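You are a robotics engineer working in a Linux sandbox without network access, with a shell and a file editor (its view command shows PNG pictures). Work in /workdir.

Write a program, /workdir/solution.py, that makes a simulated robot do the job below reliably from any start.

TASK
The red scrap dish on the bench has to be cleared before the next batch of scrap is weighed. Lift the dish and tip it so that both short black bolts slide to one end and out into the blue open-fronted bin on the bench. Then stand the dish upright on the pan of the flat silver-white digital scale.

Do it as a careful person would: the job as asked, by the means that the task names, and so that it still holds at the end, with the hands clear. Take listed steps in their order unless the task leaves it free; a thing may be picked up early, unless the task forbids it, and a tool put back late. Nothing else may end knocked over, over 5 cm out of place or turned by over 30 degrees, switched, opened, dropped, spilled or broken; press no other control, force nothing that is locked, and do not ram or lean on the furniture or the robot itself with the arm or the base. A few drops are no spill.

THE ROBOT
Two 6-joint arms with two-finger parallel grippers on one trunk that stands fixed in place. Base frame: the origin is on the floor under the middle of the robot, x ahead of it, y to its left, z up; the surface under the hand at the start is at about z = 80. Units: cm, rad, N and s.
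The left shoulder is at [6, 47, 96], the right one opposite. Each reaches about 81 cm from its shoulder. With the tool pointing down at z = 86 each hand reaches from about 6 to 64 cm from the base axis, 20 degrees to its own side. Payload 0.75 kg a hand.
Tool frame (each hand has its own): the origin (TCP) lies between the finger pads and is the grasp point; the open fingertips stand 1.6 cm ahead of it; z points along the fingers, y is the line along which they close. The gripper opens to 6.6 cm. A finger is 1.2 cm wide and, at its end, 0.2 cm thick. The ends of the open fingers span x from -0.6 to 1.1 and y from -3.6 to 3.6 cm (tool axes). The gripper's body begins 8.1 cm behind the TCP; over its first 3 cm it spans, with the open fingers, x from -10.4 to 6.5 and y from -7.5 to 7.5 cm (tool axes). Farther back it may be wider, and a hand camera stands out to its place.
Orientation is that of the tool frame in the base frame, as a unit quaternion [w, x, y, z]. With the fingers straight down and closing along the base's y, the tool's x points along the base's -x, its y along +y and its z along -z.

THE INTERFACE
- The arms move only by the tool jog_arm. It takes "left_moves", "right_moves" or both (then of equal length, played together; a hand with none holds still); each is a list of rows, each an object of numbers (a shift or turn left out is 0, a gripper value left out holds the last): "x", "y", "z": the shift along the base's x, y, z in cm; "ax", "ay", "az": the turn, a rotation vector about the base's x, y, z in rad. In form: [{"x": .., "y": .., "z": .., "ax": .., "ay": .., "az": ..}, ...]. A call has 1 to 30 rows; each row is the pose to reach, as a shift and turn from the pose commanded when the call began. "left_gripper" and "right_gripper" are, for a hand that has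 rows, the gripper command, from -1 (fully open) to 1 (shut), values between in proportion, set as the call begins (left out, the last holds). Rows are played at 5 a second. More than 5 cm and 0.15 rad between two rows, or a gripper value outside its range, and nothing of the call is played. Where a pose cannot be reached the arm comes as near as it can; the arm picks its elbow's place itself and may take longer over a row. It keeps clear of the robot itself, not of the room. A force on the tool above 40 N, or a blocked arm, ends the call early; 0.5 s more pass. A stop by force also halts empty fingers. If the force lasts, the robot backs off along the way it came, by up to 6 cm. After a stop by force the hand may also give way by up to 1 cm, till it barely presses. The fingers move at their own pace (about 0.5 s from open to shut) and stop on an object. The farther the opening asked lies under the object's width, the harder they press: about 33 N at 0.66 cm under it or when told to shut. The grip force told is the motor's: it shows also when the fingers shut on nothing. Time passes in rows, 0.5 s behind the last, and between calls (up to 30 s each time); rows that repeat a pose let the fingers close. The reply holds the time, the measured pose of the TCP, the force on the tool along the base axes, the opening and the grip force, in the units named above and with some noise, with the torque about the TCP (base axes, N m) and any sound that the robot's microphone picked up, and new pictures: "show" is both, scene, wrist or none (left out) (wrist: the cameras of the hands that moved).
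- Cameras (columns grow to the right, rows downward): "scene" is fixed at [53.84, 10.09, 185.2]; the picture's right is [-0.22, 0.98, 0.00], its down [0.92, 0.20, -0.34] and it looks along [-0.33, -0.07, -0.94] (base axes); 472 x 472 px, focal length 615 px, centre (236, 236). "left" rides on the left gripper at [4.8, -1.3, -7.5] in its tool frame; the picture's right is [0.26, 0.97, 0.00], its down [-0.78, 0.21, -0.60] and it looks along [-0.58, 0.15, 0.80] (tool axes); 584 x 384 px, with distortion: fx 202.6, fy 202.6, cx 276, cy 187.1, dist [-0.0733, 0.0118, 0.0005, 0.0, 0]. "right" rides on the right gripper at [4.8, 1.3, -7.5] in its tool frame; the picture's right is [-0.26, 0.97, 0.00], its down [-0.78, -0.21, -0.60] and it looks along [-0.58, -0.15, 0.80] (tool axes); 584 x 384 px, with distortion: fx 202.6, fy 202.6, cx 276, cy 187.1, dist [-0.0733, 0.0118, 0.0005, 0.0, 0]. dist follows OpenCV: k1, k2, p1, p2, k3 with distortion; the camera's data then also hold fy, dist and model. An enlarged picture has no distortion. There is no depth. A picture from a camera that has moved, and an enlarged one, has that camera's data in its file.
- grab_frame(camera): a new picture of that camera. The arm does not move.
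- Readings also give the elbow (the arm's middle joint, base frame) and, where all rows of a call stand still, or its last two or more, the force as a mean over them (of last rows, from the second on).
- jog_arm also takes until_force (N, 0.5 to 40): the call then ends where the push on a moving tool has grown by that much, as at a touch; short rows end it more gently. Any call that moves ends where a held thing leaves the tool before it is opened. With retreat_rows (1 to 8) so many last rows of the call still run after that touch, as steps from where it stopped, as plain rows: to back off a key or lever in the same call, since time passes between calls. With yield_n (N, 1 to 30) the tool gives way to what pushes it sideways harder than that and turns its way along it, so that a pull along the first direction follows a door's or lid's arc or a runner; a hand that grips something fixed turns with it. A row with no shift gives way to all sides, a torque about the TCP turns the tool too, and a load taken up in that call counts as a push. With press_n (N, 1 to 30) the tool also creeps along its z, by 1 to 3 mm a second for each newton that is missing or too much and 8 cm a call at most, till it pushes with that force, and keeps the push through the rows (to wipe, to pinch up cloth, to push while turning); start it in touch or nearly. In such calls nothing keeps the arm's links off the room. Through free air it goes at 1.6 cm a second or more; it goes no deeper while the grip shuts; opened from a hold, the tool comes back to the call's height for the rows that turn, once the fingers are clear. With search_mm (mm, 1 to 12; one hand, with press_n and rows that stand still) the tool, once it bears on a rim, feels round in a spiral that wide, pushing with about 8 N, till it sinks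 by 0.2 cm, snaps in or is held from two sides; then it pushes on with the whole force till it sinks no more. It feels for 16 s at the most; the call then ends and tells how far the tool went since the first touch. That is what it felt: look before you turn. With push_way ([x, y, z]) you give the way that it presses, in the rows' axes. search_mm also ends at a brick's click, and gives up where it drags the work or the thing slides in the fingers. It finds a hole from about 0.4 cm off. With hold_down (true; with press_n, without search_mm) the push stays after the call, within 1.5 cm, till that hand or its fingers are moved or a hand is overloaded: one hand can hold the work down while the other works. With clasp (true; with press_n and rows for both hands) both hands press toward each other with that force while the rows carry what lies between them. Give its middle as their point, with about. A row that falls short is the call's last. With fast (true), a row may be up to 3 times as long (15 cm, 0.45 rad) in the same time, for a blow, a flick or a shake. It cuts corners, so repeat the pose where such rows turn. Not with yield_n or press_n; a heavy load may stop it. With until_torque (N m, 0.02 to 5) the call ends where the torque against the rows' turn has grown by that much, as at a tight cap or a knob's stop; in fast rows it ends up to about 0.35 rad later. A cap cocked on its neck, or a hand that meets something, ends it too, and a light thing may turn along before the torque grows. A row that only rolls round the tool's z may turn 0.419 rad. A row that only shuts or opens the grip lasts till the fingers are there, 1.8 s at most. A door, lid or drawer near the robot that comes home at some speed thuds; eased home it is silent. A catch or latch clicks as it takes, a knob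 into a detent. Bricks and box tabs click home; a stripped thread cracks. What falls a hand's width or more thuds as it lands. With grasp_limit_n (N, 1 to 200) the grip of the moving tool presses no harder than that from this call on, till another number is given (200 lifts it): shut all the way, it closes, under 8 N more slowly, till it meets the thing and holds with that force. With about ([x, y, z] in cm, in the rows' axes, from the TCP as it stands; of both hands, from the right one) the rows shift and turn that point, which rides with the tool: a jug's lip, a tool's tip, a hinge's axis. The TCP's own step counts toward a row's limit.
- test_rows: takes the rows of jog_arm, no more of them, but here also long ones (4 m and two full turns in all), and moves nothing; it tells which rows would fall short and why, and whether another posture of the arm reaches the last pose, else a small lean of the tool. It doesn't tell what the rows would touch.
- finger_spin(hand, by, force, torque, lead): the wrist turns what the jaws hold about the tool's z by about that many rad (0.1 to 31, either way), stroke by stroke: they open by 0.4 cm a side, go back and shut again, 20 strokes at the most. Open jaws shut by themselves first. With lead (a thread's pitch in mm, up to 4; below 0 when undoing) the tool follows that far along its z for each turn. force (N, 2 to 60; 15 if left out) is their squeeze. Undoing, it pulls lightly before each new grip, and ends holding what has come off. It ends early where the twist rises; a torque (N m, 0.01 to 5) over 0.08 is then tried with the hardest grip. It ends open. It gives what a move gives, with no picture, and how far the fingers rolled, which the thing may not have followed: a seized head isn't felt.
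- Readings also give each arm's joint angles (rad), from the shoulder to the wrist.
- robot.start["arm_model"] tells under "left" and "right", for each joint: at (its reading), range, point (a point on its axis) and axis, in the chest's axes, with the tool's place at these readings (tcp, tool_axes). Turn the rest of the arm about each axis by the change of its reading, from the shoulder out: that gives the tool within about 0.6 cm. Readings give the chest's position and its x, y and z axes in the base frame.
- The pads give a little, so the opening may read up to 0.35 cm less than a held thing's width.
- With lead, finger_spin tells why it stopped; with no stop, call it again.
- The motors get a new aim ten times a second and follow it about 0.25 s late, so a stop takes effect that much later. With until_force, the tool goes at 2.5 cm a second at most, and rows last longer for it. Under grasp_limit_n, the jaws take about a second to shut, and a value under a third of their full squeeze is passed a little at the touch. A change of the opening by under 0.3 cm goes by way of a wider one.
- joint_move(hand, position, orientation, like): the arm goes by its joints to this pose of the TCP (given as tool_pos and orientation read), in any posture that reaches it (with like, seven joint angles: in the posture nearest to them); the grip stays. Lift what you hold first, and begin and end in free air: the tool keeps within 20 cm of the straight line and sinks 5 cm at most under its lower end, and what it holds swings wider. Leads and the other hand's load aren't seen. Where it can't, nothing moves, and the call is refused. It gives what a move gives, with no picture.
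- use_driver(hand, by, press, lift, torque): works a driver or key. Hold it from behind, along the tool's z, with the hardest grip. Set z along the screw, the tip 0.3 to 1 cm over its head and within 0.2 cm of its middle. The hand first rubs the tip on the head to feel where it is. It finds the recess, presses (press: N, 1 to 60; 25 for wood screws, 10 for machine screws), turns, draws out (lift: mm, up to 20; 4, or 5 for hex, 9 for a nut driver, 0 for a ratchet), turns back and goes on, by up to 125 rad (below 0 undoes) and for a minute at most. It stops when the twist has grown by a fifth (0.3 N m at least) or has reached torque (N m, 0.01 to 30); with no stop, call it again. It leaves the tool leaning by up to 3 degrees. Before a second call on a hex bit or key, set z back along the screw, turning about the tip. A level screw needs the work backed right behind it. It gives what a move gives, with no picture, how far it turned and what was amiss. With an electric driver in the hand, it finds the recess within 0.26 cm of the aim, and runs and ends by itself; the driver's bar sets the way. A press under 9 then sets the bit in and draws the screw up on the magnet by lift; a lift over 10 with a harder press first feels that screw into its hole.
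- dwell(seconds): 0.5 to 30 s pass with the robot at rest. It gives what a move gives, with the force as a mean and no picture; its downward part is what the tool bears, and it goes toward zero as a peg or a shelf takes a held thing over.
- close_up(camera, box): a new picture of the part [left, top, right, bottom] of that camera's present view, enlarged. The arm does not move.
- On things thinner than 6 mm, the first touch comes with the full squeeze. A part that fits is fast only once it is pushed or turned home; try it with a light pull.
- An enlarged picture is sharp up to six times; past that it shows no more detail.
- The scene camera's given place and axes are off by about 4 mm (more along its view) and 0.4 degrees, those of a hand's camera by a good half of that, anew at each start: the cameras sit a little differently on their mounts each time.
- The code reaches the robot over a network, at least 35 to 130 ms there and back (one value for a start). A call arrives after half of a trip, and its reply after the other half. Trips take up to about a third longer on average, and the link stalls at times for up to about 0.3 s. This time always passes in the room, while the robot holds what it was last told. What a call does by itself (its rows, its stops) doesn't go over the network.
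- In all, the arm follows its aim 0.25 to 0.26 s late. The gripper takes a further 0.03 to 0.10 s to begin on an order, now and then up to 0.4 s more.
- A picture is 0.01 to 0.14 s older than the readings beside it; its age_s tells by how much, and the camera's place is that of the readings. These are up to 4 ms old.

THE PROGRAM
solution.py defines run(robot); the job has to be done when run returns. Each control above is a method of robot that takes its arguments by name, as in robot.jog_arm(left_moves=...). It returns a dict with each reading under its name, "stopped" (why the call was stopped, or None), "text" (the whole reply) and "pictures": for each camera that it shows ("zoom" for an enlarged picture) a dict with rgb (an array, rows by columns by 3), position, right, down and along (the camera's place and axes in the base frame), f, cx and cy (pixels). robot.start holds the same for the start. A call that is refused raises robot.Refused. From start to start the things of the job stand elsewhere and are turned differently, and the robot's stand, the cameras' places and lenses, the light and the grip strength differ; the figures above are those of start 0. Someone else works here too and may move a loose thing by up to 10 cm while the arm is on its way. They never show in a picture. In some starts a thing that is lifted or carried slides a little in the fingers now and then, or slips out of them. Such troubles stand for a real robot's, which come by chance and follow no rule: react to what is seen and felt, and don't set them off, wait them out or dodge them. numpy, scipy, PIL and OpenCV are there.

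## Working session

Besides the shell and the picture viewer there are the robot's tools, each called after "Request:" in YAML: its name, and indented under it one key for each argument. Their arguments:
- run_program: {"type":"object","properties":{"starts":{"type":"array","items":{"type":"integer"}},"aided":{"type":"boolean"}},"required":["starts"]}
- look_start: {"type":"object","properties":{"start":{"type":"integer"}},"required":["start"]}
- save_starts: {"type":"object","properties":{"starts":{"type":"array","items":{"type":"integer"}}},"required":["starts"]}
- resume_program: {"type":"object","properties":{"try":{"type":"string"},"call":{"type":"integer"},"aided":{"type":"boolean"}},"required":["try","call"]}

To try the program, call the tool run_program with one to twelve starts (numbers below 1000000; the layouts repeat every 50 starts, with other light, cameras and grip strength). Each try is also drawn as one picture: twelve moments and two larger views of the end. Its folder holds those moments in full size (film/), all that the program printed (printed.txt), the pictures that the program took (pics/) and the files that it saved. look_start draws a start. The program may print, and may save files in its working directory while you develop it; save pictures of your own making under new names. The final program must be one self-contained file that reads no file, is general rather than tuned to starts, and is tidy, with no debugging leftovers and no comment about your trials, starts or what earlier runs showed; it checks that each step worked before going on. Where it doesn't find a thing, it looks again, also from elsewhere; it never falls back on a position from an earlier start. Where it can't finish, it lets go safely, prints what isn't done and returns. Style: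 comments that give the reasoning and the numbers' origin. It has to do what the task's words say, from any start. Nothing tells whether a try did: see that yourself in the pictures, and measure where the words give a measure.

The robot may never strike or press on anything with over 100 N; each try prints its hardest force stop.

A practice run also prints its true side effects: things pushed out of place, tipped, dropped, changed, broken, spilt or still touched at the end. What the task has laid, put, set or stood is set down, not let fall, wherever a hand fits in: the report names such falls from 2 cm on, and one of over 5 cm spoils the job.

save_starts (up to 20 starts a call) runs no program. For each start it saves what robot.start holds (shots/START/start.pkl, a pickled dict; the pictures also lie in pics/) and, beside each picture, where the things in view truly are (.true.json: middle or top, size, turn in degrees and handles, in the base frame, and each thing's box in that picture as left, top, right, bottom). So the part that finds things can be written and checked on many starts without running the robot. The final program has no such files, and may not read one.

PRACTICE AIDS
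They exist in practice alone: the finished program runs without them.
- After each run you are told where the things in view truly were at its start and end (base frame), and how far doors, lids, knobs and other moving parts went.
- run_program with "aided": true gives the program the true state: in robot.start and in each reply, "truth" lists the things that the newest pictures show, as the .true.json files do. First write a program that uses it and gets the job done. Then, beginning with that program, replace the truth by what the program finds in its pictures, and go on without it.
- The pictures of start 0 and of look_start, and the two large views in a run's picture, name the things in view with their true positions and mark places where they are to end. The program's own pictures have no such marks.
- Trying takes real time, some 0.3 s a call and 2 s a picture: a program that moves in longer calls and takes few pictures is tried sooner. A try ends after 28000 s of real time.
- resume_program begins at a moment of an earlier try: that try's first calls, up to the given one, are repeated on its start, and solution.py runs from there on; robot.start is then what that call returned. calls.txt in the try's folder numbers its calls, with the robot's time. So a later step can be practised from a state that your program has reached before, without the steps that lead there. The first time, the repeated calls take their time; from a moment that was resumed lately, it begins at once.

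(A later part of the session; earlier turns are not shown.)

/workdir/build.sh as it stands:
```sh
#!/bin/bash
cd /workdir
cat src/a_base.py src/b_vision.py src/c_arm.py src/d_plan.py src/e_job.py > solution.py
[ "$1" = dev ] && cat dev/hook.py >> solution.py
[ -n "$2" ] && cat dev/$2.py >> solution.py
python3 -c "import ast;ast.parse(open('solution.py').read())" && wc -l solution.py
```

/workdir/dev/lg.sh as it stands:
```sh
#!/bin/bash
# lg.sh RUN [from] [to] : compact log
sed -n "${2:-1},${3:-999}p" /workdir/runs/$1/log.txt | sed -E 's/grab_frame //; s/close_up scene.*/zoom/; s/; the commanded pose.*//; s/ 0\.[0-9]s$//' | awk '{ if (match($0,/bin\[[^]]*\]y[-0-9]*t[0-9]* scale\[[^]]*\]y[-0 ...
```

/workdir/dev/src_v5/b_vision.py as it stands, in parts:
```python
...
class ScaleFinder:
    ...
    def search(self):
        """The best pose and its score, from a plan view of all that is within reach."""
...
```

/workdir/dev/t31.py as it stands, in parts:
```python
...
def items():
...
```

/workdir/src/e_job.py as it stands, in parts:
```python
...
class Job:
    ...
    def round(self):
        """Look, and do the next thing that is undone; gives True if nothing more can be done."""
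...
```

Request:
run_program:
  starts: [201,238,224,74,124,89,8124,134,62,114]
  aided: true

```text
start 201: the program ran to its end; ended at 129 s after 100 calls; force stops 0; side effects: none; picture: runs/066_start201/film.png
truly, at the start (base frame, cm): scrap dish middle [35.0, 0.0, 81.5], turned -90.0 degrees; reject bin middle [31.8, 31.8, 83.7], turned 87.0 degrees; short reject bolt middle [35.0, 1.5, 81.6], turned -90.0 degrees; short reject bolt middle [35.0, -1.5, 81.6], turned -90.0 degrees; digital scale pan top [37.8, -22.0, 81.8], turned -90.0 degrees; digital scale middle [36.0, -22.0, 80.9], turned -90.0 degrees; direction switch middle [61.4, 39.0, 107.5], slid to 0.0 (shut 0.0, open 1.2); digital scale tare button middle [27.4, -27.5, 81.9], slid to -0.0 (shut 0.0, open 0.2); flange bolt middle [54.5, 15.5, 82.6], turned -90.0 degrees; flange bolt middle [54.5, 11.0, 82.6], turned -67.0 degrees; flange bolt middle [54.5, 6.5, 82.6], turned -44.0 degrees; battery pack middle [62.0, 42.0, 111.9], turned -90.0 degrees; flange bolt middle [58.0, 15.5, 82.6], turned -21.0 degrees; flange bolt middle [58.0, 11.0, 82.6], turned 2.0 degrees; alignment pin middle [54.5, -5.0, 82.7], turned -70.0 degrees; alignment pin middle [54.5, -1.5, 82.7], turned -90.0 degrees
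truly, at the end (base frame, cm): scrap dish middle [37.6, -22.3, 83.3], turned -88.0 degrees; reject bin middle [31.8, 31.6, 83.7], turned 87.0 degrees; short reject bolt middle [30.5, 35.8, 81.2], turned 31.0 degrees; short reject bolt middle [31.6, 34.2, 81.2], turned -45.0 degrees; digital scale pan top [37.8, -22.0, 81.8], turned -90.0 degrees; digital scale tare button middle [27.4, -27.5, 81.9], slid to -0.0 (shut 0.0, open 0.2); digital scale middle [36.0, -22.0, 80.9], turned -90.0 degrees
truly, parts that move: direction switch slides from 0 (shut) to 12 (open) mm: 0 at the start, 0 to 0 on the way, 0 at the end; digital scale tare button slides from 0 (shut) to 2 (open) mm: -0 at the start, -0 to -0 on the way, -0 at the end; left nest clamp turns from 0 (shut) to 100 (open) degrees: 0 at the start, 0 to 0 on the way, 0 at the end; test bolt turns from 0 (shut) to 790 (open) degrees: 0 at the start, 0 to 0 on the way, 0 at the end
Done: both bolts are in the bin and the dish stands on the scale.

start 238: the program ran to its end; ended at 218 s after 191 calls; force stops 0; side effects: none; picture: runs/066_start238/film.png
truly, at the start (base frame, cm): scrap dish middle [35.0, 5.0, 81.5], turned -90.0 degrees; reject bin middle [29.5, 23.8, 83.7], turned 170.0 degrees; short reject bolt middle [35.0, 6.5, 81.6], turned -90.0 degrees; short reject bolt middle [35.0, 3.5, 81.6], turned -90.0 degrees; digital scale pan top [37.8, -17.0, 81.8], turned -90.0 degrees; digital scale middle [36.0, -17.0, 80.9], turned -90.0 degrees; digital scale tare button middle [27.4, -22.5, 81.9], slid to -0.0 (shut 0.0, open 0.2); flange bolt middle [54.5, 20.5, 82.6], turned -90.0 degrees; flange bolt middle [54.5, 16.0, 82.6], turned -67.0 degrees; flange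 bolt middle [54.5, 11.5, 82.6], turned -44.0 degrees; direction switch middle [61.4, 44.0, 107.5], slid to 0.0 (shut 0.0, open 1.2); left nest clamp middle [60.5, -6.9, 88.2], turned to 0.0 degrees (shut 0.0, open 100.0); flange bolt middle [58.0, 20.5, 82.6], turned -21.0 degrees; flange bolt middle [58.0, 16.0, 82.6], turned 2.0 degrees; alignment pin middle [54.5, 0.0, 82.7], turned -70.0 degrees; flange bolt middle [58.0, 11.5, 82.6], turned 25.0 degrees
truly, at the end (base frame, cm): scrap dish middle [38.0, -16.9, 83.3], turned -88.0 degrees; reject bin middle [29.5, 23.8, 83.7], turned 170.0 degrees; short reject bolt middle [25.6, 26.9, 81.2], turned -22.0 degrees; short reject bolt middle [25.7, 19.9, 81.7], turned 39.0 degrees; digital scale pan top [37.8, -17.0, 81.8], turned -90.0 degrees; digital scale tare button middle [27.4, -22.5, 81.9], slid to -0.0 (shut 0.0, open 0.2); digital scale middle [36.0, -17.0, 80.9], turned -90.0 degrees
truly, parts that move: digital scale tare button slides from 0 (shut) to 2 (open) mm: -0 at the start, -0 to -0 on the way, -0 at the end; direction switch slides from 0 (shut) to 12 (open) mm: 0 at the start, 0 to 0 on the way, 0 at the end; left nest clamp turns from 0 (shut) to 100 (open) degrees: 0 at the start, 0 to 0 on the way, 0 at the end; test bolt turns from 0 (shut) to 790 (open) degrees: 0 at the start, 0 to 0 on the way, 0 at the end; right bench drawer slides from 0 (shut) to 330 (open) mm: 0 at the start, 0 to 0 on the way, 0 at the end
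Setback: the bolts have not come out.
Setback: the dish is not where it was.
Done: both bolts are in the bin and the dish stands on the scale.

start 224: the program ran to its end; ended at 289 s after 188 calls; force stops 0; side effects: none; picture: runs/066_start224/film.png
truly, at the start (base frame, cm): scrap dish middle [35.0, -5.0, 81.5], turned -90.0 degrees; reject bin middle [36.1, 12.7, 83.7], turned -178.0 degrees; short reject bolt middle [35.0, -3.5, 81.6], turned -90.0 degrees; short reject bolt middle [35.0, -6.5, 81.6], turned -90.0 degrees; digital scale pan top [37.8, -27.0, 81.8], turned -90.0 degrees; digital scale tare button middle [27.4, -32.5, 81.9], slid to -0.0 (shut 0.0, open 0.2); digital scale middle [36.0, -27.0, 80.9], turned -90.0 degrees; flange bolt middle [54.5, 6.0, 82.6], turned -67.0 degrees; flange bolt middle [54.5, 10.5, 82.6], turned -90.0 degrees; flange bolt middle [54.5, 1.5, 82.6], turned -44.0 degrees; left nest clamp middle [60.5, -16.9, 88.2], turned to 0.0 degrees (shut 0.0, open 100.0); flange bolt middle [58.0, 6.0, 82.6], turned 2.0 degrees; flange bolt middle [58.0, 10.5, 82.6], turned -21.0 degrees; flange bolt middle [58.0, 1.5, 82.6], turned 25.0 degrees; alignment pin middle [54.5, -6.5, 82.7], turned -90.0 degrees; bolt tray middle [58.0, 6.0, 81.8], turned -90.0 degrees
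truly, at the end (base frame, cm): scrap dish middle [37.7, -26.9, 83.3], turned -53.0 degrees; reject bin middle [36.0, 12.6, 83.7], turned -178.0 degrees; short reject bolt middle [38.7, 10.7, 81.2], turned -154.0 degrees; short reject bolt middle [37.0, 14.3, 81.4], turned 157.0 degrees; digital scale pan top [37.8, -27.0, 81.8], turned -90.0 degrees; digital scale tare button middle [27.4, -32.5, 81.9], slid to -0.0 (shut 0.0, open 0.2); digital scale middle [36.0, -27.0, 80.9], turned -90.0 degrees
truly, parts that move: digital scale tare button slides from 0 (shut) to 2 (open) mm: -0 at the start, -0 to -0 on the way, -0 at the end; left nest clamp turns from 0 (shut) to 100 (open) degrees: 0 at the start, 0 to 0 on the way, 0 at the end; test bolt turns from 0 (shut) to 790 (open) degrees: 0 at the start, 0 to 0 on the way, 0 at the end; right bench drawer slides from 0 (shut) to 330 (open) mm: 0 at the start, 0 to 0 on the way, 0 at the end
Setback: no place for the dish is within reach.
Setback: the dish is not where the scene camera showed it.
Done: both bolts are in the bin and the dish stands on the scale.

start 74: the program ran to its end; ended at 361 s after 271 calls; force stops 0; side effects: rejects dish tipped; rejects dish was dropped, not set down; picture: runs/066_start74/film.png
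truly, at the start (base frame, cm): scrap dish middle [35.0, -5.0, 81.5], turned -90.0 degrees; reject bin middle [36.1, 12.7, 83.7], turned -178.0 degrees; short reject bolt middle [35.0, -3.5, 81.6], turned -90.0 degrees; short reject bolt middle [35.0, -6.5, 81.6], turned -90.0 degrees; digital scale pan top [37.8, -27.0, 81.8], turned -90.0 degrees; digital scale middle [36.0, -27.0, 80.9], turned -90.0 degrees; digital scale tare button middle [27.4, -32.5, 81.9], slid to -0.0 (shut 0.0, open 0.2); left nest clamp middle [60.5, -16.9, 88.2], turned to 0.0 degrees (shut 0.0, open 100.0); flange bolt middle [54.5, 6.0, 82.6], turned -67.0 degrees; flange bolt middle [54.5, 10.5, 82.6], turned -90.0 degrees; alignment pin middle [54.5, -10.0, 82.7], turned -70.0 degrees; flange bolt middle [54.5, 1.5, 82.6], turned -44.0 degrees; alignment pin middle [54.5, -6.5, 82.7], turned -90.0 degrees; flange bolt middle [58.0, 6.0, 82.6], turned 2.0 degrees; flange bolt middle [58.0, 10.5, 82.6], turned -21.0 degrees; direction switch middle [61.4, 34.0, 107.5], slid to 0.0 (shut 0.0, open 1.2)
truly, at the end (base frame, cm): scrap dish middle [32.3, -0.5, 84.0], turned 23.0 degrees; reject bin middle [40.0, 21.2, 83.7], turned -178.0 degrees; short reject bolt middle [39.1, -9.1, 80.7], turned 96.0 degrees; short reject bolt middle [33.5, -17.7, 80.7], turned -52.0 degrees; digital scale pan top [37.9, -27.0, 81.8], turned -90.0 degrees; digital scale tare button middle [27.4, -32.5, 81.9], slid to -0.0 (shut 0.0, open 0.2); digital scale middle [36.1, -27.0, 80.9], turned -90.0 degrees
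truly, parts that move: digital scale tare button slides from 0 (shut) to 2 (open) mm: -0 at the start, -0 to -0 on the way, -0 at the end; left nest clamp turns from 0 (shut) to 100 (open) degrees: 0 at the start, 0 to 0 on the way, 0 at the end; direction switch slides from 0 (shut) to 12 (open) mm: 0 at the start, 0 to 0 on the way, 0 at the end; right bench drawer slides from 0 (shut) to 330 (open) mm: 0 at the start, 0 to 0 on the way, 0 at the end
Setback: the dish has slid too far to be tipped.
Setback: the left arm stopped: stopped in row 11 (left hand): the held thing left the tool; the commanded pose is now the measured one.
Setback: the fingers missed the spilled bolt.
Setback: the fingers missed the spilled bolt.
Setback: the fingers missed the spilled bolt.
Setback: the fingers missed the spilled bolt.
Setback: the fingers missed the spilled bolt.
Setback: the dish is not where the scene camera showed it.
Setback: the dish is not where the scene camera showed it.
Setback: the dish is not where the scene camera showed it.
Setback: the dish is not where the scene camera showed it.
Setback: the dish is not where the scene camera showed it.
Setback: the dish is not where the scene camera showed it.
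Setback: the dish is not where it was.
Setback: the dish is not where the scene camera showed it.
Setback: the dish is not where it was.
Setback: the dish is not where it was.
Setback: the dish is not where the scene camera showed it.
Setback: the dish is not where the scene camera showed it.
Not done: only 0 of the 2 bolts were seen in the bin; the dish does not stand on the scale.

start 124: the program ran to its end; ended at 534 s after 401 calls; force stops 0; side effects: none; picture: runs/066_start124/film.png
truly, at the start (base frame, cm): scrap dish middle [35.0, -5.0, 81.5], turned -90.0 degrees; reject bin middle [36.1, 12.7, 83.7], turned -178.0 degrees; short reject bolt middle [35.0, -3.5, 81.6], turned -90.0 degrees; short reject bolt middle [35.0, -6.5, 81.6], turned -90.0 degrees; digital scale pan top [37.8, -27.0, 81.8], turned -90.0 degrees; digital scale middle [36.0, -27.0, 80.9], turned -90.0 degrees; digital scale tare button middle [27.4, -32.5, 81.9], slid to -0.0 (shut 0.0, open 0.2); left nest clamp middle [60.5, -16.9, 88.2], turned to 0.0 degrees (shut 0.0, open 100.0); alignment pin middle [54.5, -10.0, 82.7], turned -70.0 degrees; flange bolt middle [54.5, 10.5, 82.6], turned -90.0 degrees; flange bolt middle [54.5, 6.0, 82.6], turned -67.0 degrees; alignment pin middle [54.5, -6.5, 82.7], turned -90.0 degrees; flange bolt middle [54.5, 1.5, 82.6], turned -44.0 degrees; flange bolt middle [58.0, 10.5, 82.6], turned -21.0 degrees; flange bolt middle [58.0, 6.0, 82.6], turned 2.0 degrees; flange bolt middle [58.0, 1.5, 82.6], turned 25.0 degrees
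truly, at the end (base frame, cm): scrap dish middle [37.7, -26.6, 83.3], turned -86.0 degrees; reject bin middle [36.1, 12.5, 83.7], turned -178.0 degrees; short reject bolt middle [34.2, 13.6, 81.2], turned 174.0 degrees; short reject bolt middle [33.2, 8.5, 81.2], turned 15.0 degrees; digital scale pan top [37.8, -27.0, 81.8], turned -90.0 degrees; digital scale tare button middle [27.4, -32.5, 81.9], slid to -0.0 (shut 0.0, open 0.2); digital scale middle [36.0, -27.0, 80.9], turned -90.0 degrees
truly, parts that move: digital scale tare button slides from 0 (shut) to 2 (open) mm: -0 at the start, -0 to -0 on the way, -0 at the end; left nest clamp turns from 0 (shut) to 100 (open) degrees: 0 at the start, 0 to 0 on the way, 0 at the end; test bolt turns from 0 (shut) to 790 (open) degrees: 0 at the start, 0 to 0 on the way, 0 at the end; right bench drawer slides from 0 (shut) to 330 (open) mm: 0 at the start, 0 to 0 on the way, 0 at the end
Setback: no place for the dish is within reach.
Setback: the right arm stopped: stopped in row 4 (right hand): the held thing left the tool; the commanded pose is now the measured one.
Setback: no place for the dish is within reach.
Setback: the dish is not where it was.
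Setback: no place for the dish is within reach.
Done: both bolts are in the bin and the dish stands on the scale.

start 89: the program ran to its end; ended at 199 s after 150 calls; force stops 0; side effects: none; picture: runs/066_start89/film.png
truly, at the start (base frame, cm): scrap dish middle [35.0, -5.0, 81.5], turned -90.0 degrees; reject bin middle [38.6, 11.9, 83.7], turned -144.0 degrees; short reject bolt middle [35.0, -3.5, 81.6], turned -90.0 degrees; short reject bolt middle [35.0, -6.5, 81.6], turned -90.0 degrees; digital scale pan top [37.8, -27.0, 81.8], turned -90.0 degrees; digital scale tare button middle [27.4, -32.5, 81.9], slid to -0.0 (shut 0.0, open 0.2); digital scale middle [36.0, -27.0, 80.9], turned -90.0 degrees; battery pack middle [62.0, 37.0, 111.9], turned -90.0 degrees; direction switch middle [61.4, 34.0, 107.5], slid to 0.0 (shut 0.0, open 1.2); cordless nutrunner middle [62.0, 37.0, 95.3], turned -90.0 degrees; pallet switch middle [57.5, 55.5, 88.2], turned to 0.0 degrees (shut 0.0, open 90.0); left nest clamp middle [60.5, -16.9, 88.2], turned to 0.0 degrees (shut 0.0, open 100.0); alignment pin middle [54.5, -10.0, 82.7], turned -70.0 degrees; slide switch middle [57.5, 64.5, 88.2], turned to 0.0 degrees (shut 0.0, open 90.0); alignment pin middle [54.5, -6.5, 82.7], turned -90.0 degrees
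truly, at the end (base frame, cm): scrap dish middle [38.0, -26.2, 83.3], turned -90.0 degrees; reject bin middle [38.6, 11.9, 83.7], turned -145.0 degrees; short reject bolt middle [41.6, 8.4, 81.4], turned -169.0 degrees; short reject bolt middle [37.7, 13.4, 81.2], turned -123.0 degrees; digital scale pan top [37.8, -27.0, 81.8], turned -90.0 degrees; digital scale tare button middle [27.4, -32.5, 81.9], slid to -0.0 (shut 0.0, open 0.2); digital scale middle [36.0, -27.0, 80.9], turned -90.0 degrees
truly, parts that move: digital scale tare button slides from 0 (shut) to 2 (open) mm: -0 at the start, -0 to -0 on the way, -0 at the end; direction switch slides from 0 (shut) to 12 (open) mm: 0 at the start, 0 to 0 on the way, 0 at the end; pallet switch turns from 0 (shut) to 90 (open) degrees: 0 at the start, 0 to 0 on the way, 0 at the end; left nest clamp turns from 0 (shut) to 100 (open) degrees: 0 at the start, 0 to 0 on the way, 0 at the end; slide switch turns from 0 (shut) to 90 (open) degrees: 0 at the start, 0 to 0 on the way, 0 at the end; scanner trigger slides from 0 (shut) to 4 (open) mm: -0 at the start, -0 to -0 on the way, -0 at the end; right bench drawer slides from 0 (shut) to 330 (open) mm: 0 at the start, 0 to 0 on the way, 0 at the end
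Setback: the dish is not where the scene camera showed it.
Done: both bolts are in the bin and the dish stands on the scale.

start 8124: the program ran to its end; ended at 304 s after 191 calls; force stops 0; side effects: none; picture: runs/066_start8124/film.png
truly, at the start (base frame, cm): scrap dish middle [35.0, -5.0, 81.5], turned -90.0 degrees; reject bin middle [36.1, 12.7, 83.7], turned -178.0 degrees; short reject bolt middle [35.0, -3.5, 81.6], turned -90.0 degrees; short reject bolt middle [35.0, -6.5, 81.6], turned -90.0 degrees; digital scale pan top [37.8, -27.0, 81.8], turned -90.0 degrees; digital scale middle [36.0, -27.0, 80.9], turned -90.0 degrees; digital scale tare button middle [27.4, -32.5, 81.9], slid to -0.0 (shut 0.0, open 0.2); left nest clamp middle [60.5, -16.9, 88.2], turned to 0.0 degrees (shut 0.0, open 100.0); alignment pin middle [54.5, -10.0, 82.7], turned -70.0 degrees; flange bolt middle [54.5, 6.0, 82.6], turned -67.0 degrees; flange bolt middle [54.5, 10.5, 82.6], turned -90.0 degrees; flange bolt middle [54.5, 1.5, 82.6], turned -44.0 degrees; alignment pin middle [54.5, -6.5, 82.7], turned -90.0 degrees; flange bolt middle [58.0, 6.0, 82.6], turned 2.0 degrees; flange bolt middle [58.0, 10.5, 82.6], turned -21.0 degrees; flange bolt middle [58.0, 1.5, 82.6], turned 25.0 degrees
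truly, at the end (base frame, cm): scrap dish middle [37.6, -26.6, 83.3], turned -53.0 degrees; reject bin middle [36.1, 12.7, 83.7], turned -178.0 degrees; short reject bolt middle [36.3, 12.9, 81.4], turned -45.0 degrees; short reject bolt middle [39.9, 18.2, 81.4], turned -53.0 degrees; digital scale pan top [37.8, -27.0, 81.8], turned -90.0 degrees; digital scale tare button middle [27.4, -32.5, 81.9], slid to -0.0 (shut 0.0, open 0.2); digital scale middle [36.0, -27.0, 80.9], turned -90.0 degrees
truly, parts that move: digital scale tare button slides from 0 (shut) to 2 (open) mm: -0 at the start, -0 to -0 on the way, -0 at the end; left nest clamp turns from 0 (shut) to 100 (open) degrees: 0 at the start, 0 to 0 on the way, 0 at the end; test bolt turns from 0 (shut) to 790 (open) degrees: 0 at the start, 0 to 0 on the way, 0 at the end; right bench drawer slides from 0 (shut) to 330 (open) mm: 0 at the start, 0 to 0 on the way, 0 at the end
Setback: no place for the dish is within reach.
Setback: the dish is not where it was.
Done: both bolts are in the bin and the dish stands on the scale.

start 134: the program ran to its end; ended at 232 s after 207 calls; force stops 0; side effects: none; picture: runs/066_start134/film.png
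truly, at the start (base frame, cm): scrap dish middle [35.0, 5.0, 81.5], turned -90.0 degrees; reject bin middle [34.6, 19.0, 83.7], turned -89.0 degrees; short reject bolt middle [35.0, 6.5, 81.6], turned -90.0 degrees; short reject bolt middle [35.0, 3.5, 81.6], turned -90.0 degrees; digital scale pan top [37.8, -17.0, 81.8], turned -90.0 degrees; digital scale tare button middle [27.4, -22.5, 81.9], slid to -0.0 (shut 0.0, open 0.2); digital scale middle [36.0, -17.0, 80.9], turned -90.0 degrees; flange bolt middle [54.5, 16.0, 82.6], turned -67.0 degrees; flange bolt middle [54.5, 20.5, 82.6], turned -90.0 degrees; flange bolt middle [54.5, 11.5, 82.6], turned -44.0 degrees; flange bolt middle [58.0, 16.0, 82.6], turned 2.0 degrees; flange bolt middle [58.0, 20.5, 82.6], turned -21.0 degrees; flange bolt middle [58.0, 11.5, 82.6], turned 25.0 degrees; bolt tray middle [58.0, 16.0, 81.8], turned -90.0 degrees; left nest clamp middle [60.5, -6.9, 88.2], turned to 0.0 degrees (shut 0.0, open 100.0); alignment pin middle [54.5, 3.5, 82.7], turned -90.0 degrees
truly, at the end (base frame, cm): scrap dish middle [38.0, -17.1, 83.3], turned -126.0 degrees; reject bin middle [34.6, 19.3, 83.7], turned -89.0 degrees; short reject bolt middle [33.2, 20.3, 81.4], turned -57.0 degrees; short reject bolt middle [29.8, 18.3, 81.4], turned 32.0 degrees; digital scale pan top [37.8, -17.0, 81.8], turned -90.0 degrees; digital scale tare button middle [27.4, -22.5, 81.9], slid to -0.0 (shut 0.0, open 0.2); digital scale middle [36.0, -17.0, 80.9], turned -90.0 degrees
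truly, parts that move: digital scale tare button slides from 0 (shut) to 2 (open) mm: -0 at the start, -0 to -0 on the way, -0 at the end; left nest clamp turns from 0 (shut) to 100 (open) degrees: 0 at the start, 0 to 0 on the way, 0 at the end; test bolt turns from 0 (shut) to 790 (open) degrees: 0 at the start, 0 to 0 on the way, 0 at the end; right bench drawer slides from 0 (shut) to 330 (open) mm: 0 at the start, 0 to 0 on the way, 0 at the end
Setback: no place for the dish is within reach.
Setback: the dish is not in the fingers.
Done: both bolts are in the bin and the dish stands on the scale.

start 62: the program ran to its end; ended at 134 s after 105 calls; force stops 0; side effects: none; picture: runs/066_start62/film.png
truly, at the start (base frame, cm): scrap dish middle [35.0, 5.0, 81.5], turned -90.0 degrees; reject bin middle [41.9, 33.8, 83.7], turned 163.0 degrees; short reject bolt middle [35.0, 6.5, 81.6], turned -90.0 degrees; short reject bolt middle [35.0, 3.5, 81.6], turned -90.0 degrees; digital scale pan top [37.8, -17.0, 81.8], turned -90.0 degrees; digital scale middle [36.0, -17.0, 80.9], turned -90.0 degrees; digital scale tare button middle [27.4, -22.5, 81.9], slid to -0.0 (shut 0.0, open 0.2); flange bolt middle [54.5, 16.0, 82.6], turned -67.0 degrees; flange bolt middle [54.5, 20.5, 82.6], turned -90.0 degrees; flange bolt middle [54.5, 11.5, 82.6], turned -44.0 degrees; flange bolt middle [58.0, 16.0, 82.6], turned 2.0 degrees; flange bolt middle [58.0, 20.5, 82.6], turned -21.0 degrees; left nest clamp middle [60.5, -6.9, 88.2], turned to 0.0 degrees (shut 0.0, open 100.0); flange bolt middle [58.0, 11.5, 82.6], turned 25.0 degrees; alignment pin middle [54.5, 0.0, 82.7], turned -70.0 degrees; alignment pin middle [54.5,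 3.5, 82.7], turned -90.0 degrees
truly, at the end (base frame, cm): scrap dish middle [37.8, -16.6, 83.3], turned -91.0 degrees; reject bin middle [41.9, 33.8, 83.7], turned 163.0 degrees; short reject bolt middle [38.6, 27.5, 81.2], turned 45.0 degrees; short reject bolt middle [44.6, 38.5, 81.3], turned 19.0 degrees; digital scale pan top [37.8, -17.0, 81.8], turned -90.0 degrees; digital scale tare button middle [27.4, -22.5, 81.9], slid to -0.0 (shut 0.0, open 0.2); digital scale middle [36.0, -17.0, 80.9], turned -90.0 degrees
truly, parts that move: digital scale tare button slides from 0 (shut) to 2 (open) mm: -0 at the start, -0 to -0 on the way, -0 at the end; left nest clamp turns from 0 (shut) to 100 (open) degrees: 0 at the start, 0 to 0 on the way, 0 at the end; test bolt turns from 0 (shut) to 790 (open) degrees: 0 at the start, 0 to 0 on the way, 0 at the end; scanner trigger slides from 0 (shut) to 4 (open) mm: -0 at the start, -0 to -0 on the way, -0 at the end; direction switch slides from 0 (shut) to 12 (open) mm: 0 at the start, 0 to 0 on the way, 0 at the end; nutrunner trigger slides from 0 (shut) to 6 (open) mm: -0 at the start, -0 to -0 on the way, -0 at the end; right bench drawer slides from 0 (shut) to 330 (open) mm: 0 at the start, 0 to 0 on the way, 0 at the end
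Done: both bolts are in the bin and the dish stands on the scale.

start 114: the program ran to its end; ended at 149 s after 114 calls; force stops 0; side effects: none; picture: runs/066_start114/film.png
truly, at the start (base frame, cm): scrap dish middle [40.0, 5.0, 81.5], turned -90.0 degrees; reject bin middle [38.4, 31.0, 83.7], turned 145.0 degrees; short reject bolt middle [40.0, 6.5, 81.6], turned -90.0 degrees; short reject bolt middle [40.0, 3.5, 81.6], turned -90.0 degrees; digital scale pan top [42.8, -17.0, 81.8], turned -90.0 degrees; digital scale tare button middle [32.4, -22.5, 81.9], slid to -0.0 (shut 0.0, open 0.2); digital scale middle [41.0, -17.0, 80.9], turned -90.0 degrees; flange bolt middle [59.5, 20.5, 82.6], turned -90.0 degrees; flange bolt middle [59.5, 16.0, 82.6], turned -67.0 degrees; direction switch middle [66.4, 44.0, 107.5], slid to 0.0 (shut 0.0, open 1.2); flange bolt middle [59.5, 11.5, 82.6], turned -44.0 degrees
truly, at the end (base frame, cm): scrap dish middle [42.9, -17.2, 83.3], turned -91.0 degrees; reject bin middle [38.4, 31.0, 83.7], turned 145.0 degrees; short reject bolt middle [34.2, 25.6, 81.2], turned 132.0 degrees; short reject bolt middle [43.5, 33.4, 81.2], turned 152.0 degrees; digital scale pan top [42.8, -17.0, 81.8], turned -90.0 degrees; digital scale tare button middle [32.4, -22.5, 81.9], slid to -0.0 (shut 0.0, open 0.2); digital scale middle [41.0, -17.0, 80.9], turned -90.0 degrees
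truly, parts that move: digital scale tare button slides from 0 (shut) to 2 (open) mm: -0 at the start, -0 to -0 on the way, -0 at the end; direction switch slides from 0 (shut) to 12 (open) mm: 0 at the start, 0 to 0 on the way, 0 at the end; left nest clamp turns from 0 (shut) to 100 (open) degrees: 0 at the start, 0 to 0 on the way, 0 at the end; test bolt turns from 0 (shut) to 790 (open) degrees: 0 at the start, 0 to 0 on the way, 0 at the end; scanner trigger slides from 0 (shut) to 4 (open) mm: -0 at the start, -0 to -0 on the way, -0 at the end
Setback: the dish is not where the scene camera showed it.
Done: both bolts are in the bin and the dish stands on the scale.
```

```bash
cd /workdir && cp dev/src_v5/*.py src/ && ./build.sh && W=190 dev/lg.sh 066_start74 1 330 | grep -v -E "bolts_on_bench $|_moved False|find_scale|track bin|note_strays \[\]" | sed -n 48,150p
```

```text
1560 solution.py
 = true_offset [0.0,0.3,-0.1] seen in bin [1.8,19.2,5.2]
 28 r 1 t 50.8 [34.77,-10.41,86.49] F [-15.1,-11.6,-1.0] q [0.49,1.31,1.05] w 0.2 32.5  
 29 scene dish[34.9,-6.5,84.3]y-24t2  b[[33.6,-5.9,84.4],[36.3,-7.1,84.5]]
 = search None 0.00 4.7s
> lower right
 30 r 1 t 56.9 [34.88,-10.38,86.36] F [-3.6,-2.9,3.5] q [0.49,1.32,1.05] w 0.2 32.9  
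 31 r 1 t 57.6 [34.94,-10.36,85.95] F [-3.4,-2.9,2.5] q [0.49,1.31,1.04] w 0.2 33.0  
 32 r 1 t 58.4 [34.91,-10.39,85.67] F [-2.5,-3.3,4.5] q [0.49,1.31,1.04] w 0.2 32.7  
 33 r 1 t 59.2 [35.0,-10.32,85.42] F [3.7,2.1,4.7] q [0.49,1.3,1.04] w 0.2 33.1  
 34 r 1 t 60.0 [35.03,-10.34,85.07] F [2.1,1.4,4.4] q [0.49,1.29,1.04] w 0.2 32.6  
 35 r 1 t 60.7 [35.08,-10.31,84.62] F [5.0,3.3,4.8] q [0.49,1.28,1.03] w 0.2 33.3  
 36 r 1 t 61.5 [35.06,-10.34,84.22] F [4.2,2.7,5.1] q [0.49,1.27,1.03] w 0.2 32.9  
 37 r 1 t 62.3 [35.05,-10.32,83.85] F [2.7,2.2,6.2] q [0.49,1.27,1.02] w 0.2 33.2  
 38 r 1 t 63.0 [35.09,-10.21,83.82] F [3.9,1.7,9.6] q [0.5,1.26,1.02] w 0.2 33.2  
 39 r 1 t 63.8 [35.14,-10.19,83.67] F [4.2,0.4,13.2] q [0.5,1.26,1.01] w 0.2 33.2  
 40 r 1 t 64.6 [35.14,-10.18,83.67] F [2.3,1.2,7.9] q [0.5,1.26,1.01] w 0.2 33.1  
 41 r 5 t 66.4 [35.07,-10.39,83.44] F [4.9,4.3,3.9] q [0.49,1.25,1.02] w 2.4 0.1  
> round
 42 r 6 t 68.2 [34.71,-10.63,89.73] F [-1.9,-1.9,-8.9] q [0.48,1.43,1.11] w 2.4 0.0  
 43 r 18 t 72.4 [5.96,-23.75,106.25] F [0.9,12.3,5.5] q [0.02,1.59,-0.0] w 2.4 0.1  
 44 scene dish[35.2,-6.2,81.5]y-23t0  b[[33.8,-5.6,81.6],[36.6,-6.8,81.6]]
 = find_standing dish [35.6,-5.7,80.0]y157t0 1.00
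 45 zoom
 = bolts_in_dish [[34.3,-5.3,81.6],[37.1,-6.5,81.6]]
 = find_standing bin [36.6,13.3,80.0]y-179t0 1.00
 46 scene dish[35.2,-6.2,81.5]y-23t0 
> take left
 47 l 18 t 79.3 [32.18,-8.03,90.52] F [-6.8,21.7,-1.0] q [-0.44,1.12,-2.15] w 2.43 0.2  
 48 left dish[35.2,-6.2,81.5]y-23t0 
 = track dish [35.9,-5.9,80.1]y158t2 1.00
 49 l 3 t 80.7 [32.95,-9.03,87.38] F [-8.1,22.8,1.1] q [-0.47,1.06,-2.12] w 2.43 0.0  
 50 left dish[35.2,-6.2,81.5]y-23t0 
 = track dish [35.8,-6.1,80.1]y158t2 1.00
 51 l 1 t 81.6 [33.25,-9.44,86.37] F [2.5,-4.5,5.1] q [-0.49,1.03,-2.08] w 2.43 0.0  
 52 left dish[35.2,-6.2,81.5]y-23t0 
 = track dish [35.8,-6.1,80.1]y158t2 1.00
 53 l 1 t 82.6 [33.01,-9.44,85.95] F [1.3,-0.3,2.2] q [-0.49,1.03,-2.08] w 2.43 0.1  
 54 left dish[35.2,-6.2,81.5]y-23t0 
 = track dish [35.8,-6.1,80.2]y158t2 1.00
 55 scene dish[35.2,-6.2,81.5]y-23t0 
 56 l 6 t 85.0 [32.89,-9.37,82.35] F [2.2,-5.2,4.8] q [-0.51,0.97,-2.03] w 2.43 0.0  
 57 left dish[35.2,-6.2,81.5]y-23t0 
 = track dish [35.7,-6.2,80.2]y158t1 1.00
 58 l 5 t 87.0 [32.9,-9.36,82.3] F [-1.5,4.1,5.3] q [-0.51,0.97,-2.04] w 0.2 32.9  
 59 l 5 t 88.6 [32.68,-8.68,83.41] F [4.9,-11.4,-7.2] q [-0.48,1.04,-2.08] w 0.2 33.3  
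 60 left dish[34.7,-6.0,82.8]y-23t2  b[[33.4,-5.4,83.0],[36.2,-6.5,82.9]]
 = track dish [35.3,-5.9,81.5]y159t5 0.98
 = measure_hold [1.5,3.4,2.1] lean -31 roll 1 twist 1
 = take [1.5,3.8,2.3] lean -30 roll -0 twist 0 1.3s
 61 scene dish[34.7,-6.0,82.8]y-23t2 
 62 l 30 t 96.0 [36.66,19.51,94.15] F [18.8,-13.4,-0.6] q [0.19,1.9,0.36] w 0.19 33.0  
 63 l 9 t 98.4 [39.89,19.63,92.86] F [15.6,-8.3,-0.8] q [0.48,1.51,1.06] w 0.19 32.8  
> tip left
 64 left dish[41.5,15.6,89.8]y-140t8  b[[42.7,16.5,90.1],[40.4,14.6,89.7]]
 = track dish [40.8,16.5,87.9]y39t11 1.00
 = measure_hold [2.1,3.4,4.4] lean -40 roll -2 twist 3
!!! the dish has slid too far to be tipped
 65 l 1 t 99.4 [39.76,19.69,93.69] F [-1.3,0.5,-9.3] q [0.48,1.53,1.08] w 0.19 32.8  
> round
 66 l 3 t 100.6 [39.87,19.62,96.69] F [-1.2,0.0,-9.7] q [0.48,1.61,1.12] w 0.19 33.1  
 67 left dish[41.4,15.6,93.7]y-140t8  b[[42.6,16.4,94.0],[40.3,14.6,93.7]]
 = track dish [40.8,16.6,91.9]y39t11 1.00
 = measure_hold [1.9,3.5,4.2] lean -40 roll -4 twist 3
 68 scene dish[41.4,15.6,93.7]y-140t8  b[[42.6,16.4,94.1],[40.3,14.6,93.7]]
> put_back left
 69 l 30 t 108.2 [33.08,6.18,96.82] F [-9.8,21.6,-4.4] q [-0.46,1.82,-1.1] w 0.19 33.0  
 70 l 16 t 110.9 [32.53,-3.66,96.48] F [-0.7,1.7,-1.3] q [-0.52,1.44,-1.8] w 0.0 23.7 stopped in row 11 (left hand): the held thing left the tool
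!!! the left arm stopped: stopped in row 11 (left hand): the held thing left the tool
> round
 71 l 5 t 112.7 [32.54,-3.59,96.47] F [3.7,-11.2,3.3] q [-0.52,1.44,-1.8] w 2.4 0.0  
 72 l 14 t 116.0 [6.29,23.56,107.07] F [1.0,-11.0,4.4] q [-0.02,1.63,0.01] w 2.4 0.0  
 73 scene dish[32.3,-0.5,84.0]y23t90 bin[36.1,12.8,83.7]y-179t0 scale[36.0,-27.0,80.9]y-90t0 b[[39.1,-9.1,80.7],[33.6,-17.9,80.7]]
 = find_standing dish [33.5,-2.6,80.0]y22t0 0.64
 74 zoom
 = bolts_in_dish []
 = find_standing bin [36.6,13.4,80.0]y-179t0 1.00
 75 scene dish[32.3,-0.5,84.0]y23t90 
 = note_strays [[34.7,-17.0,80.9],[39.8,-8.8,80.9]]
> count_binned
 76 scene dish[32.3,-0.5,84.0]y23t90 
 77 zoom
 = bolts_in_bin []
> fetch_stray
 = plan_fetch ([34.7,-17.0,81.8],[0.0,0.0,-1.0],[33.5,-2.6,82.1])
> pick_bolt right
 78 r 12 t 120.7 [33.98,-17.33,90.35] F [-11.1,-9.8,-0.5] q [0.02,1.16,-0.76] w 4.41 0.0  
 79 right dish[32.3,-0.5,84.0]y23t90 
 = bolts_on_bench [[33.7,-17.5,80.9],[55.1,-21.4,80.9],[60.9,-19.3,80.9],[54.1,-15.3,80.9],[67.5,-16.3,80.9]]
 80 r 3 t 122.9 [34.33,-17.35,87.23] F [3.4,2.0,6.3] q [0.0,1.01,-0.76] w 4.41 0.1  
 81 right dish[32.3,-0.5,84.0]y23t90 
 = bolts_on_bench [[49.1,-25.1,80.9],[22.5,-14.8,80.9],[33.7,-17.5,80.9],[55.3,-21.7,80.9],[58.0,-20.1,80.9],[50.3,-17.8,80.9],[23.9,51.8,80.9]]
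 82 r 2 t 124.7 [33.64,-17.41,85.39] F [3.0,2.2,6.4] q [-0.01,0.97,-0.75] w 4.41 0.0  
 83 r 1 t 125.5 [33.61,-17.35,84.86] F [3.3,2.9,6.8] q [-0.01,0.96,-0.74] w 4.41 0.0  
 84 r 1 t 126.2 [33.62,-17.33,84.41] F [3.4,2.6,6.8] q [-0.01,0.95,-0.74] w 4.41 0.1  
 85 r 1 t 127.0 [33.61,-17.33,84.08] F [3.8,3.6,6.4] q [-0.01,0.94,-0.74] w 4.41 0.1  
 86 r 1 t 127.8 [33.62,-17.32,83.67] F [2.7,3.6,7.1] q [-0.01,0.92,-0.74] w 4.41 0.1  
 87 r 1 t 128.6 [33.62,-17.34,83.49] F [-0.1,1.3,12.2] q [-0.01,0.92,-0.74] w 4.42 0.9  
 88 r 1 t 129.3 [33.6,-17.34,83.49] F [-2.3,-1.6,1.8] q [-0.01,0.92,-0.74] w 4.37 0.0  
 89 r 5 t 131.1 [33.57,-17.39,83.48] F [1.5,1.6,1.9] q [-0.01,0.92,-0.74] w 0.0 25.0  
!!! the fingers missed the spilled bolt
> round
 90 r 5 t 132.9 [33.66,-17.44,83.47] F [2.1,2.0,2.6] q [-0.01,0.92,-0.75] w 2.39 0.0  
 91 r 6 t 134.6 [33.38,-17.76,90.29] F [-1.4,-0.9,-9.6] q [-0.01,1.16,-0.75] w 2.39 0.1  
```

View /workdir/runs/066_start74/film.png

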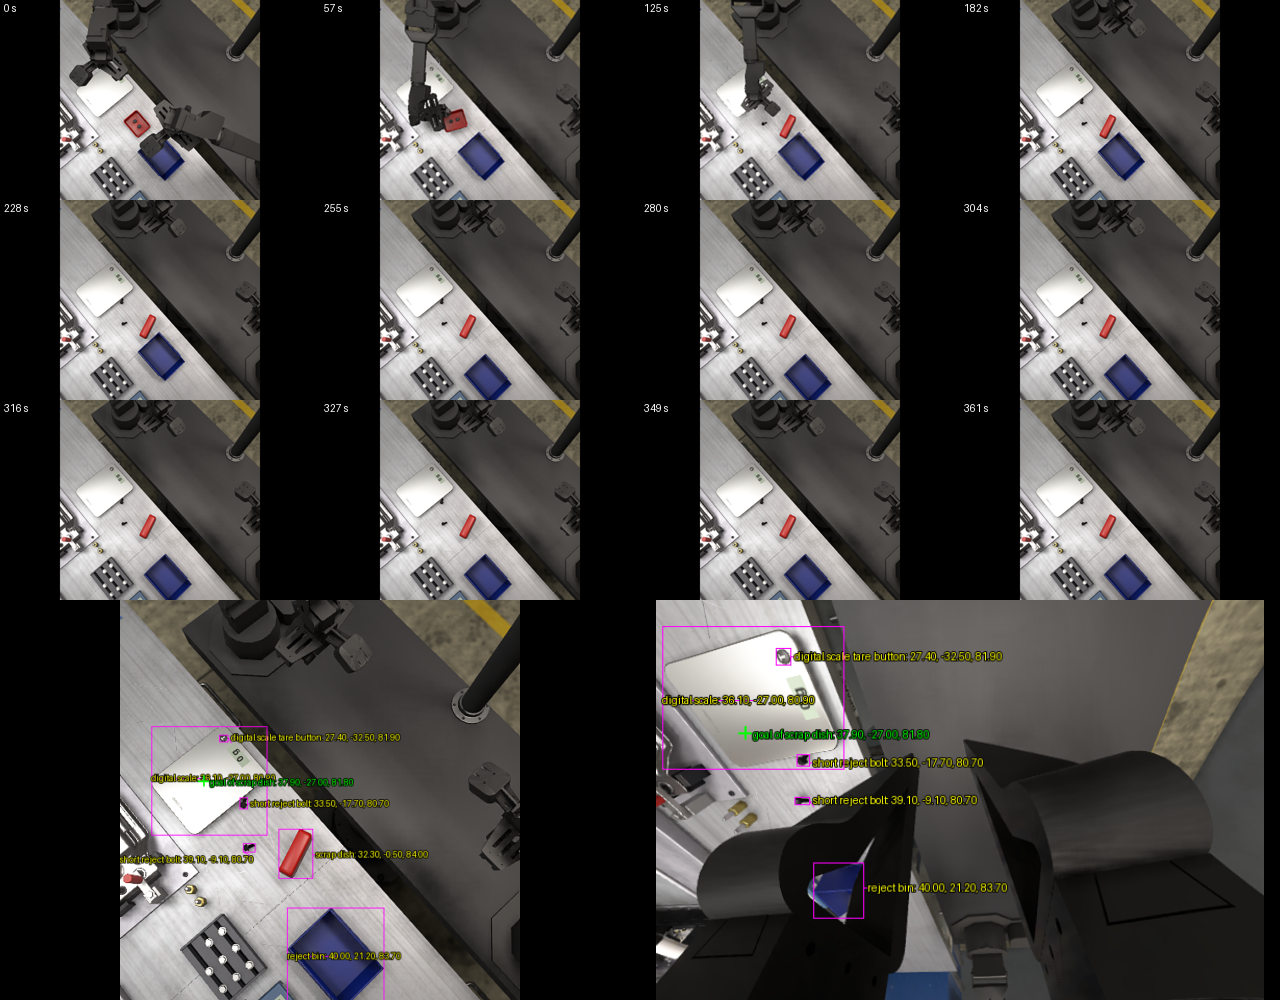

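```bash
cd /workdir && cat > dev/creep.py <<'E'
import glob,re,ast,numpy as np,collections
rows=[]
for f in sorted(glob.glob('runs/0[1-6]*/log.txt')):
    run=f[5:-8]
    if run[:3] in ('048','049'): continue
    L=open(f).read().split('\n'); first=None; jogs=[]; 
    for i,l in enumerate(L):
        m=re.search(r'= take (\[.*?\]) lean (-?\d+)',l)
        if m:
            k=re.search(r'= measure_hold (\[.*?\]) lean (-?\d+) roll (-?\d+) twist (-?\d+)',L[i-1])
            if k: first=(ast.literal_eval(m.group(1)),int(m.group(2)),ast.literal_eval(k.group(1)),int(k.group(2)),int(k.group(3)),int(k.group(4))); w0=lastw; t0=lastt; p0=lastp; jogs=[]
            continue
        m=re.match(r'\s+\d+ ([lr]) (\d+) t ([\d.]+) (\[.*?\]) .* w ([\d.]+) ([\d.]+)',l)
        if m:
            lastw=(float(m.group(5)),float(m.group(6))); lastt=float(m.group(3)); lastp=np.array(eval(m.group(4))); side=m.group(1); jogs.append(int(m.group(2)))
        k=re.search(r'= measure_hold (\[.*?\]) lean (-?\d+) roll (-?\d+)',l)
        if k and first and jogs:
            g=ast.literal_eval(k.group(1))
            rows.append(dict(run=run,lay=int(run.split('start')[1])%50,side=side,along=first[0][0]*np.sign(first[1] or 1),lean=abs(first[1]),z0=first[2][2],y0=abs(first[2][1]),roll=first[4]*np.sign(first[0][1]),w=w0[0],w1=lastw[0],F=w0[1],rows=sum(jogs),dz=round(g[2]-first[2][2],1),dl=(int(k.group(2))-first[3])*np.sign(first[1] or 1),rise=lastp[2]-p0[2]))
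            first=None
print(len(rows))
def by(name,key):
    G=collections.defaultdict(list)
    for r in rows: G[key(r)].append(r['dz'])
    print(name,' | '.join(f"{k}: n{len(v)} m{np.mean(v):.2f} p{np.mean(np.array(v)>=0.4):.2f}" for k,v in sorted(G.items())))
by('side',lambda r:r['side']);by('along',lambda r:float(r['along']));by('lean',lambda r:r['lean']);by('w',lambda r:r['w']);by('F',lambda r:int(r['F']//5*5));by('rows',lambda r:r['rows']//8*8);by('z0',lambda r:round(r['z0']/0.2)*2);by('roll',lambda r:int(r['roll'])//2*2);by('layout',lambda r:r['lay'])
print(collections.Counter(r['dz'] for r in rows).most_common())
E
python3 dev/creep.py
```

```text
336
side l: n168 m0.17 p0.20 | r: n168 m0.17 p0.18
along -1.5: n302 m0.16 p0.18 | 0.0: n32 m0.23 p0.31 | 1.5: n2 m0.30 p0.50
lean 0: n4 m0.38 p0.25 | 10: n7 m-0.03 p0.00 | 20: n34 m0.04 p0.03 | 30: n290 m0.18 p0.21 | 40: n1 m0.10 p0.00
w 0.15: n3 m0.07 p0.00 | 0.16: n10 m0.28 p0.30 | 0.17: n22 m0.19 p0.18 | 0.18: n46 m0.22 p0.30 | 0.19: n75 m0.14 p0.15 | 0.2: n63 m0.13 p0.14 | 0.21: n59 m0.16 p0.20 | 0.22: n26 m0.20 p0.23 | 0.23: n18 m0.14 p0.17 | 0.24: n10 m0.19 p0.10 | 0.25: n4 m0.17 p0.25
F 10: n13 m0.18 p0.08 | 15: n2 m-0.05 p0.00 | 20: n58 m0.12 p0.14 | 25: n75 m0.13 p0.19 | 30: n188 m0.20 p0.22
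rows 0: n27 m0.07 p0.11 | 8: n152 m0.15 p0.16 | 16: n78 m0.21 p0.24 | 24: n36 m0.10 p0.11 | 32: n27 m0.37 p0.33 | 40: n11 m0.35 p0.36 | 64: n1 m0.30 p0.00 | 80: n1 m0.00 p0.00 | 88: n1 m-1.40 p0.00 | 96: n1 m-2.40 p0.00 | 104: n1 m0.00 p0.00
z0 16: n2 m0.75 p1.00 | 18: n3 m0.17 p0.00 | 20: n17 m0.34 p0.29 | 22: n59 m0.16 p0.19 | 24: n138 m0.17 p0.15 | 26: n62 m0.17 p0.23 | 28: n48 m0.15 p0.19 | 30: n1 m0.30 p0.00 | 32: n2 m0.05 p0.00 | 34: n1 m0.60 p1.00 | 36: n2 m-0.25 p0.50 | 42: n1 m-2.40 p0.00
roll -2: n99 m0.14 p0.17 | 0: n112 m0.16 p0.18 | 2: n93 m0.19 p0.18 | 4: n22 m0.14 p0.14 | 6: n5 m0.18 p0.60 | 8: n5 m0.62 p0.80
layout 0: n15 m0.17 p0.20 | 1: n11 m0.08 p0.09 | 2: n7 m0.01 p0.00 | 3: n36 m0.17 p0.19 | 4: n2 m0.30 p0.00 | 5: n9 m0.16 p0.22 | 6: n2 m0.05 p0.00 | 7: n12 m0.26 p0.33 | 8: n4 m-0.03 p0.00 | 9: n6 m0.02 p0.00 | 10: n3 m0.07 p0.00 | 11: n6 m0.05 p0.00 | 12: n15 m0.25 p0.33 | 13: n6 m0.18 p0.17 | 14: n9 m0.14 p0.11 | 15: n5 m0.18 p0.20 | 16: n10 m0.19 p0.30 | 17: n4 m0.03 p0.00 | 18: n11 m-0.01 p0.00 | 19: n18 m0.16 p0.17 | 20: n2 m-0.05 p0.00 | 21: n2 m0.30 p0.50 | 22: n6 m0.07 p0.17 | 23: n4 m0.08 p0.00 | 24: n59 m0.26 p0.36 | 25: n4 m-0.03 p0.00 | 26: n4 m0.00 p0.00 | 27: n2 m0.05 p0.00 | 29: n2 m0.15 p0.00 | 30: n2 m-0.05 p0.00 | 33: n2 m0.15 p0.00 | 34: n23 m0.20 p0.13 | 35: n3 m0.43 p0.33 | 36: n2 m-0.05 p0.00 | 37: n2 m0.15 p0.00 | 38: n9 m0.30 p0.44 | 39: n7 m0.24 p0.14 | 40: n6 m0.02 p0.00 | 42: n2 m0.60 p0.50 | 46: n2 m0.05 p0.00
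[(0.0, 104), (0.1, 53), (-0.1, 42), (0.2, 40), (0.3, 27), (0.4, 15), (0.5, 13), (0.6, 12), (0.7, 9), (0.9, 5), (-0.2, 4), (1.2, 3), (1.0, 3), (1.1, 1), (1.9, 1), (-1.4, 1), (-2.4, 1), (0.8, 1), (2.3, 1)]
```

```bash
cd /workdir && ./build.sh && diff dev/solution_062.py solution.py; python3 -m pyflakes solution.py 2>/dev/null; awk 'length>100' solution.py; cp solution.py dev/solution_067.py
```

```text
1560 solution.py
161c161,162
<     """A picture with its camera. `robot_parts` are convex point sets that block the view."""
---
>     """A picture with its camera. `robot_parts` are convex point sets that block the view;
>     `offset` corrects the camera's given place."""
167,168c168,169
<     def __init__(self, camera, picture, robot_parts):
<         self.camera, self.robot_parts, self.cover = camera, robot_parts, []
---
>     def __init__(self, camera, picture, robot_parts, offset=np.zeros(3)):
>         self.camera, self.robot_parts, self.offset, self.cover = camera, robot_parts, offset, []
171c172
<         self.T = pose(picture["position"], Rotation.from_matrix(axes).as_matrix())
---
>         self.T = pose(picture["position"] + offset, Rotation.from_matrix(axes).as_matrix())
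575a577
>         self.offset = np.zeros(3)    # brings its readings into line with the scene camera
587c589
<         return pose(self.reading[self.side + "_tool_pos"],
---
>         return pose(self.reading[self.side + "_tool_pos"] + self.offset,
607a610,614
>     def realign(self, shift):
>         """Take the whole arm to stand so much farther on than it was thought to."""
>         self.offset, self.shoulder = self.offset + shift, self.shoulder + shift
>         self.aim, self.rest = pose(shift) @ self.aim, pose(shift) @ self.rest
> 
645a653,658
>     def within_reach(self, T):
>         """The pose, drawn toward the shoulder by as little as keeps the joints off their stops."""
>         inward = (self.shoulder - T[:3, 3]) * (1, 1, 0)
>         nearer = [pose(step * inward / norm(inward)) @ T for step in np.arange(0, 6, 0.2)]
>         return next((near for near in nearer if self.leeway([near]) > 0.01), T)
> 
656c669
<         wrist, elbow = apply(tool, -Z * self.hand), np.array(self.reading[self.side + "_elbow"])
---
>         wrist, elbow = apply(tool, -Z * self.hand), self.reading[self.side + "_elbow"] + self.offset
1051c1064
< ROUNDS = 15          # the plain case takes three
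---
> ROUNDS = 20          # the plain case takes three
1076a1090
>         self.mismatch = None     # an arm, and the way from its look at the dish to the scene's
1088c1102
<         return HandView(arm.side, picture, arm.parts()[:4])
---
>         return HandView(arm.side, picture, arm.parts()[:4], arm.offset)
1096c1110
<         return type(view)(view.camera, reply["pictures"]["zoom"], view.robot_parts)
---
>         return type(view)(view.camera, reply["pictures"]["zoom"], view.robot_parts, view.offset)
1145c1159
<         world.scale, world.dish = scale, levelled(dish)
---
>         before, world.dish, world.scale = world.dish, levelled(dish), scale
1151a1166,1172
>         if self.mismatch and dish_view.camera == "scene":
>             # If the dish has stood still, it was the cameras and the readings that were off;
>             # their errors of about 1 cm each do not add up to 5.
>             arm, gap = self.mismatch
>             if apart(world.dish, before)[0] < 0.5 and norm(arm.offset + gap) < 5:
>                 arm.realign(gap)
>         self.mismatch = None
1243,1244c1264,1267
<             if apart(dish, world.dish)[0] > 3.5:
<                 raise Setback("the dish has been moved")
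---
>             gap = (world.dish - dish)[:3, 3]
>             self.mismatch = arm, gap * (1, 1, 0)
>             if norm(gap[:2]) > 2.5 or abs(gap[2]) > 3:    # more than the plans leave room for
>                 raise Setback("the dish is not where the scene camera showed it")
1264a1288
>         self.mismatch = None
1364c1388,1390
<                 arm.follow([raised(arm.aim, STAGE)], pace=1.5)
---
>                 # The first half of the way takes the fingertips over the dish's rim.
>                 arm.follow([arm.within_reach(raised(arm.aim, height))
>                             for height in (STAGE / 2, STAGE)], pace=1.5)
```

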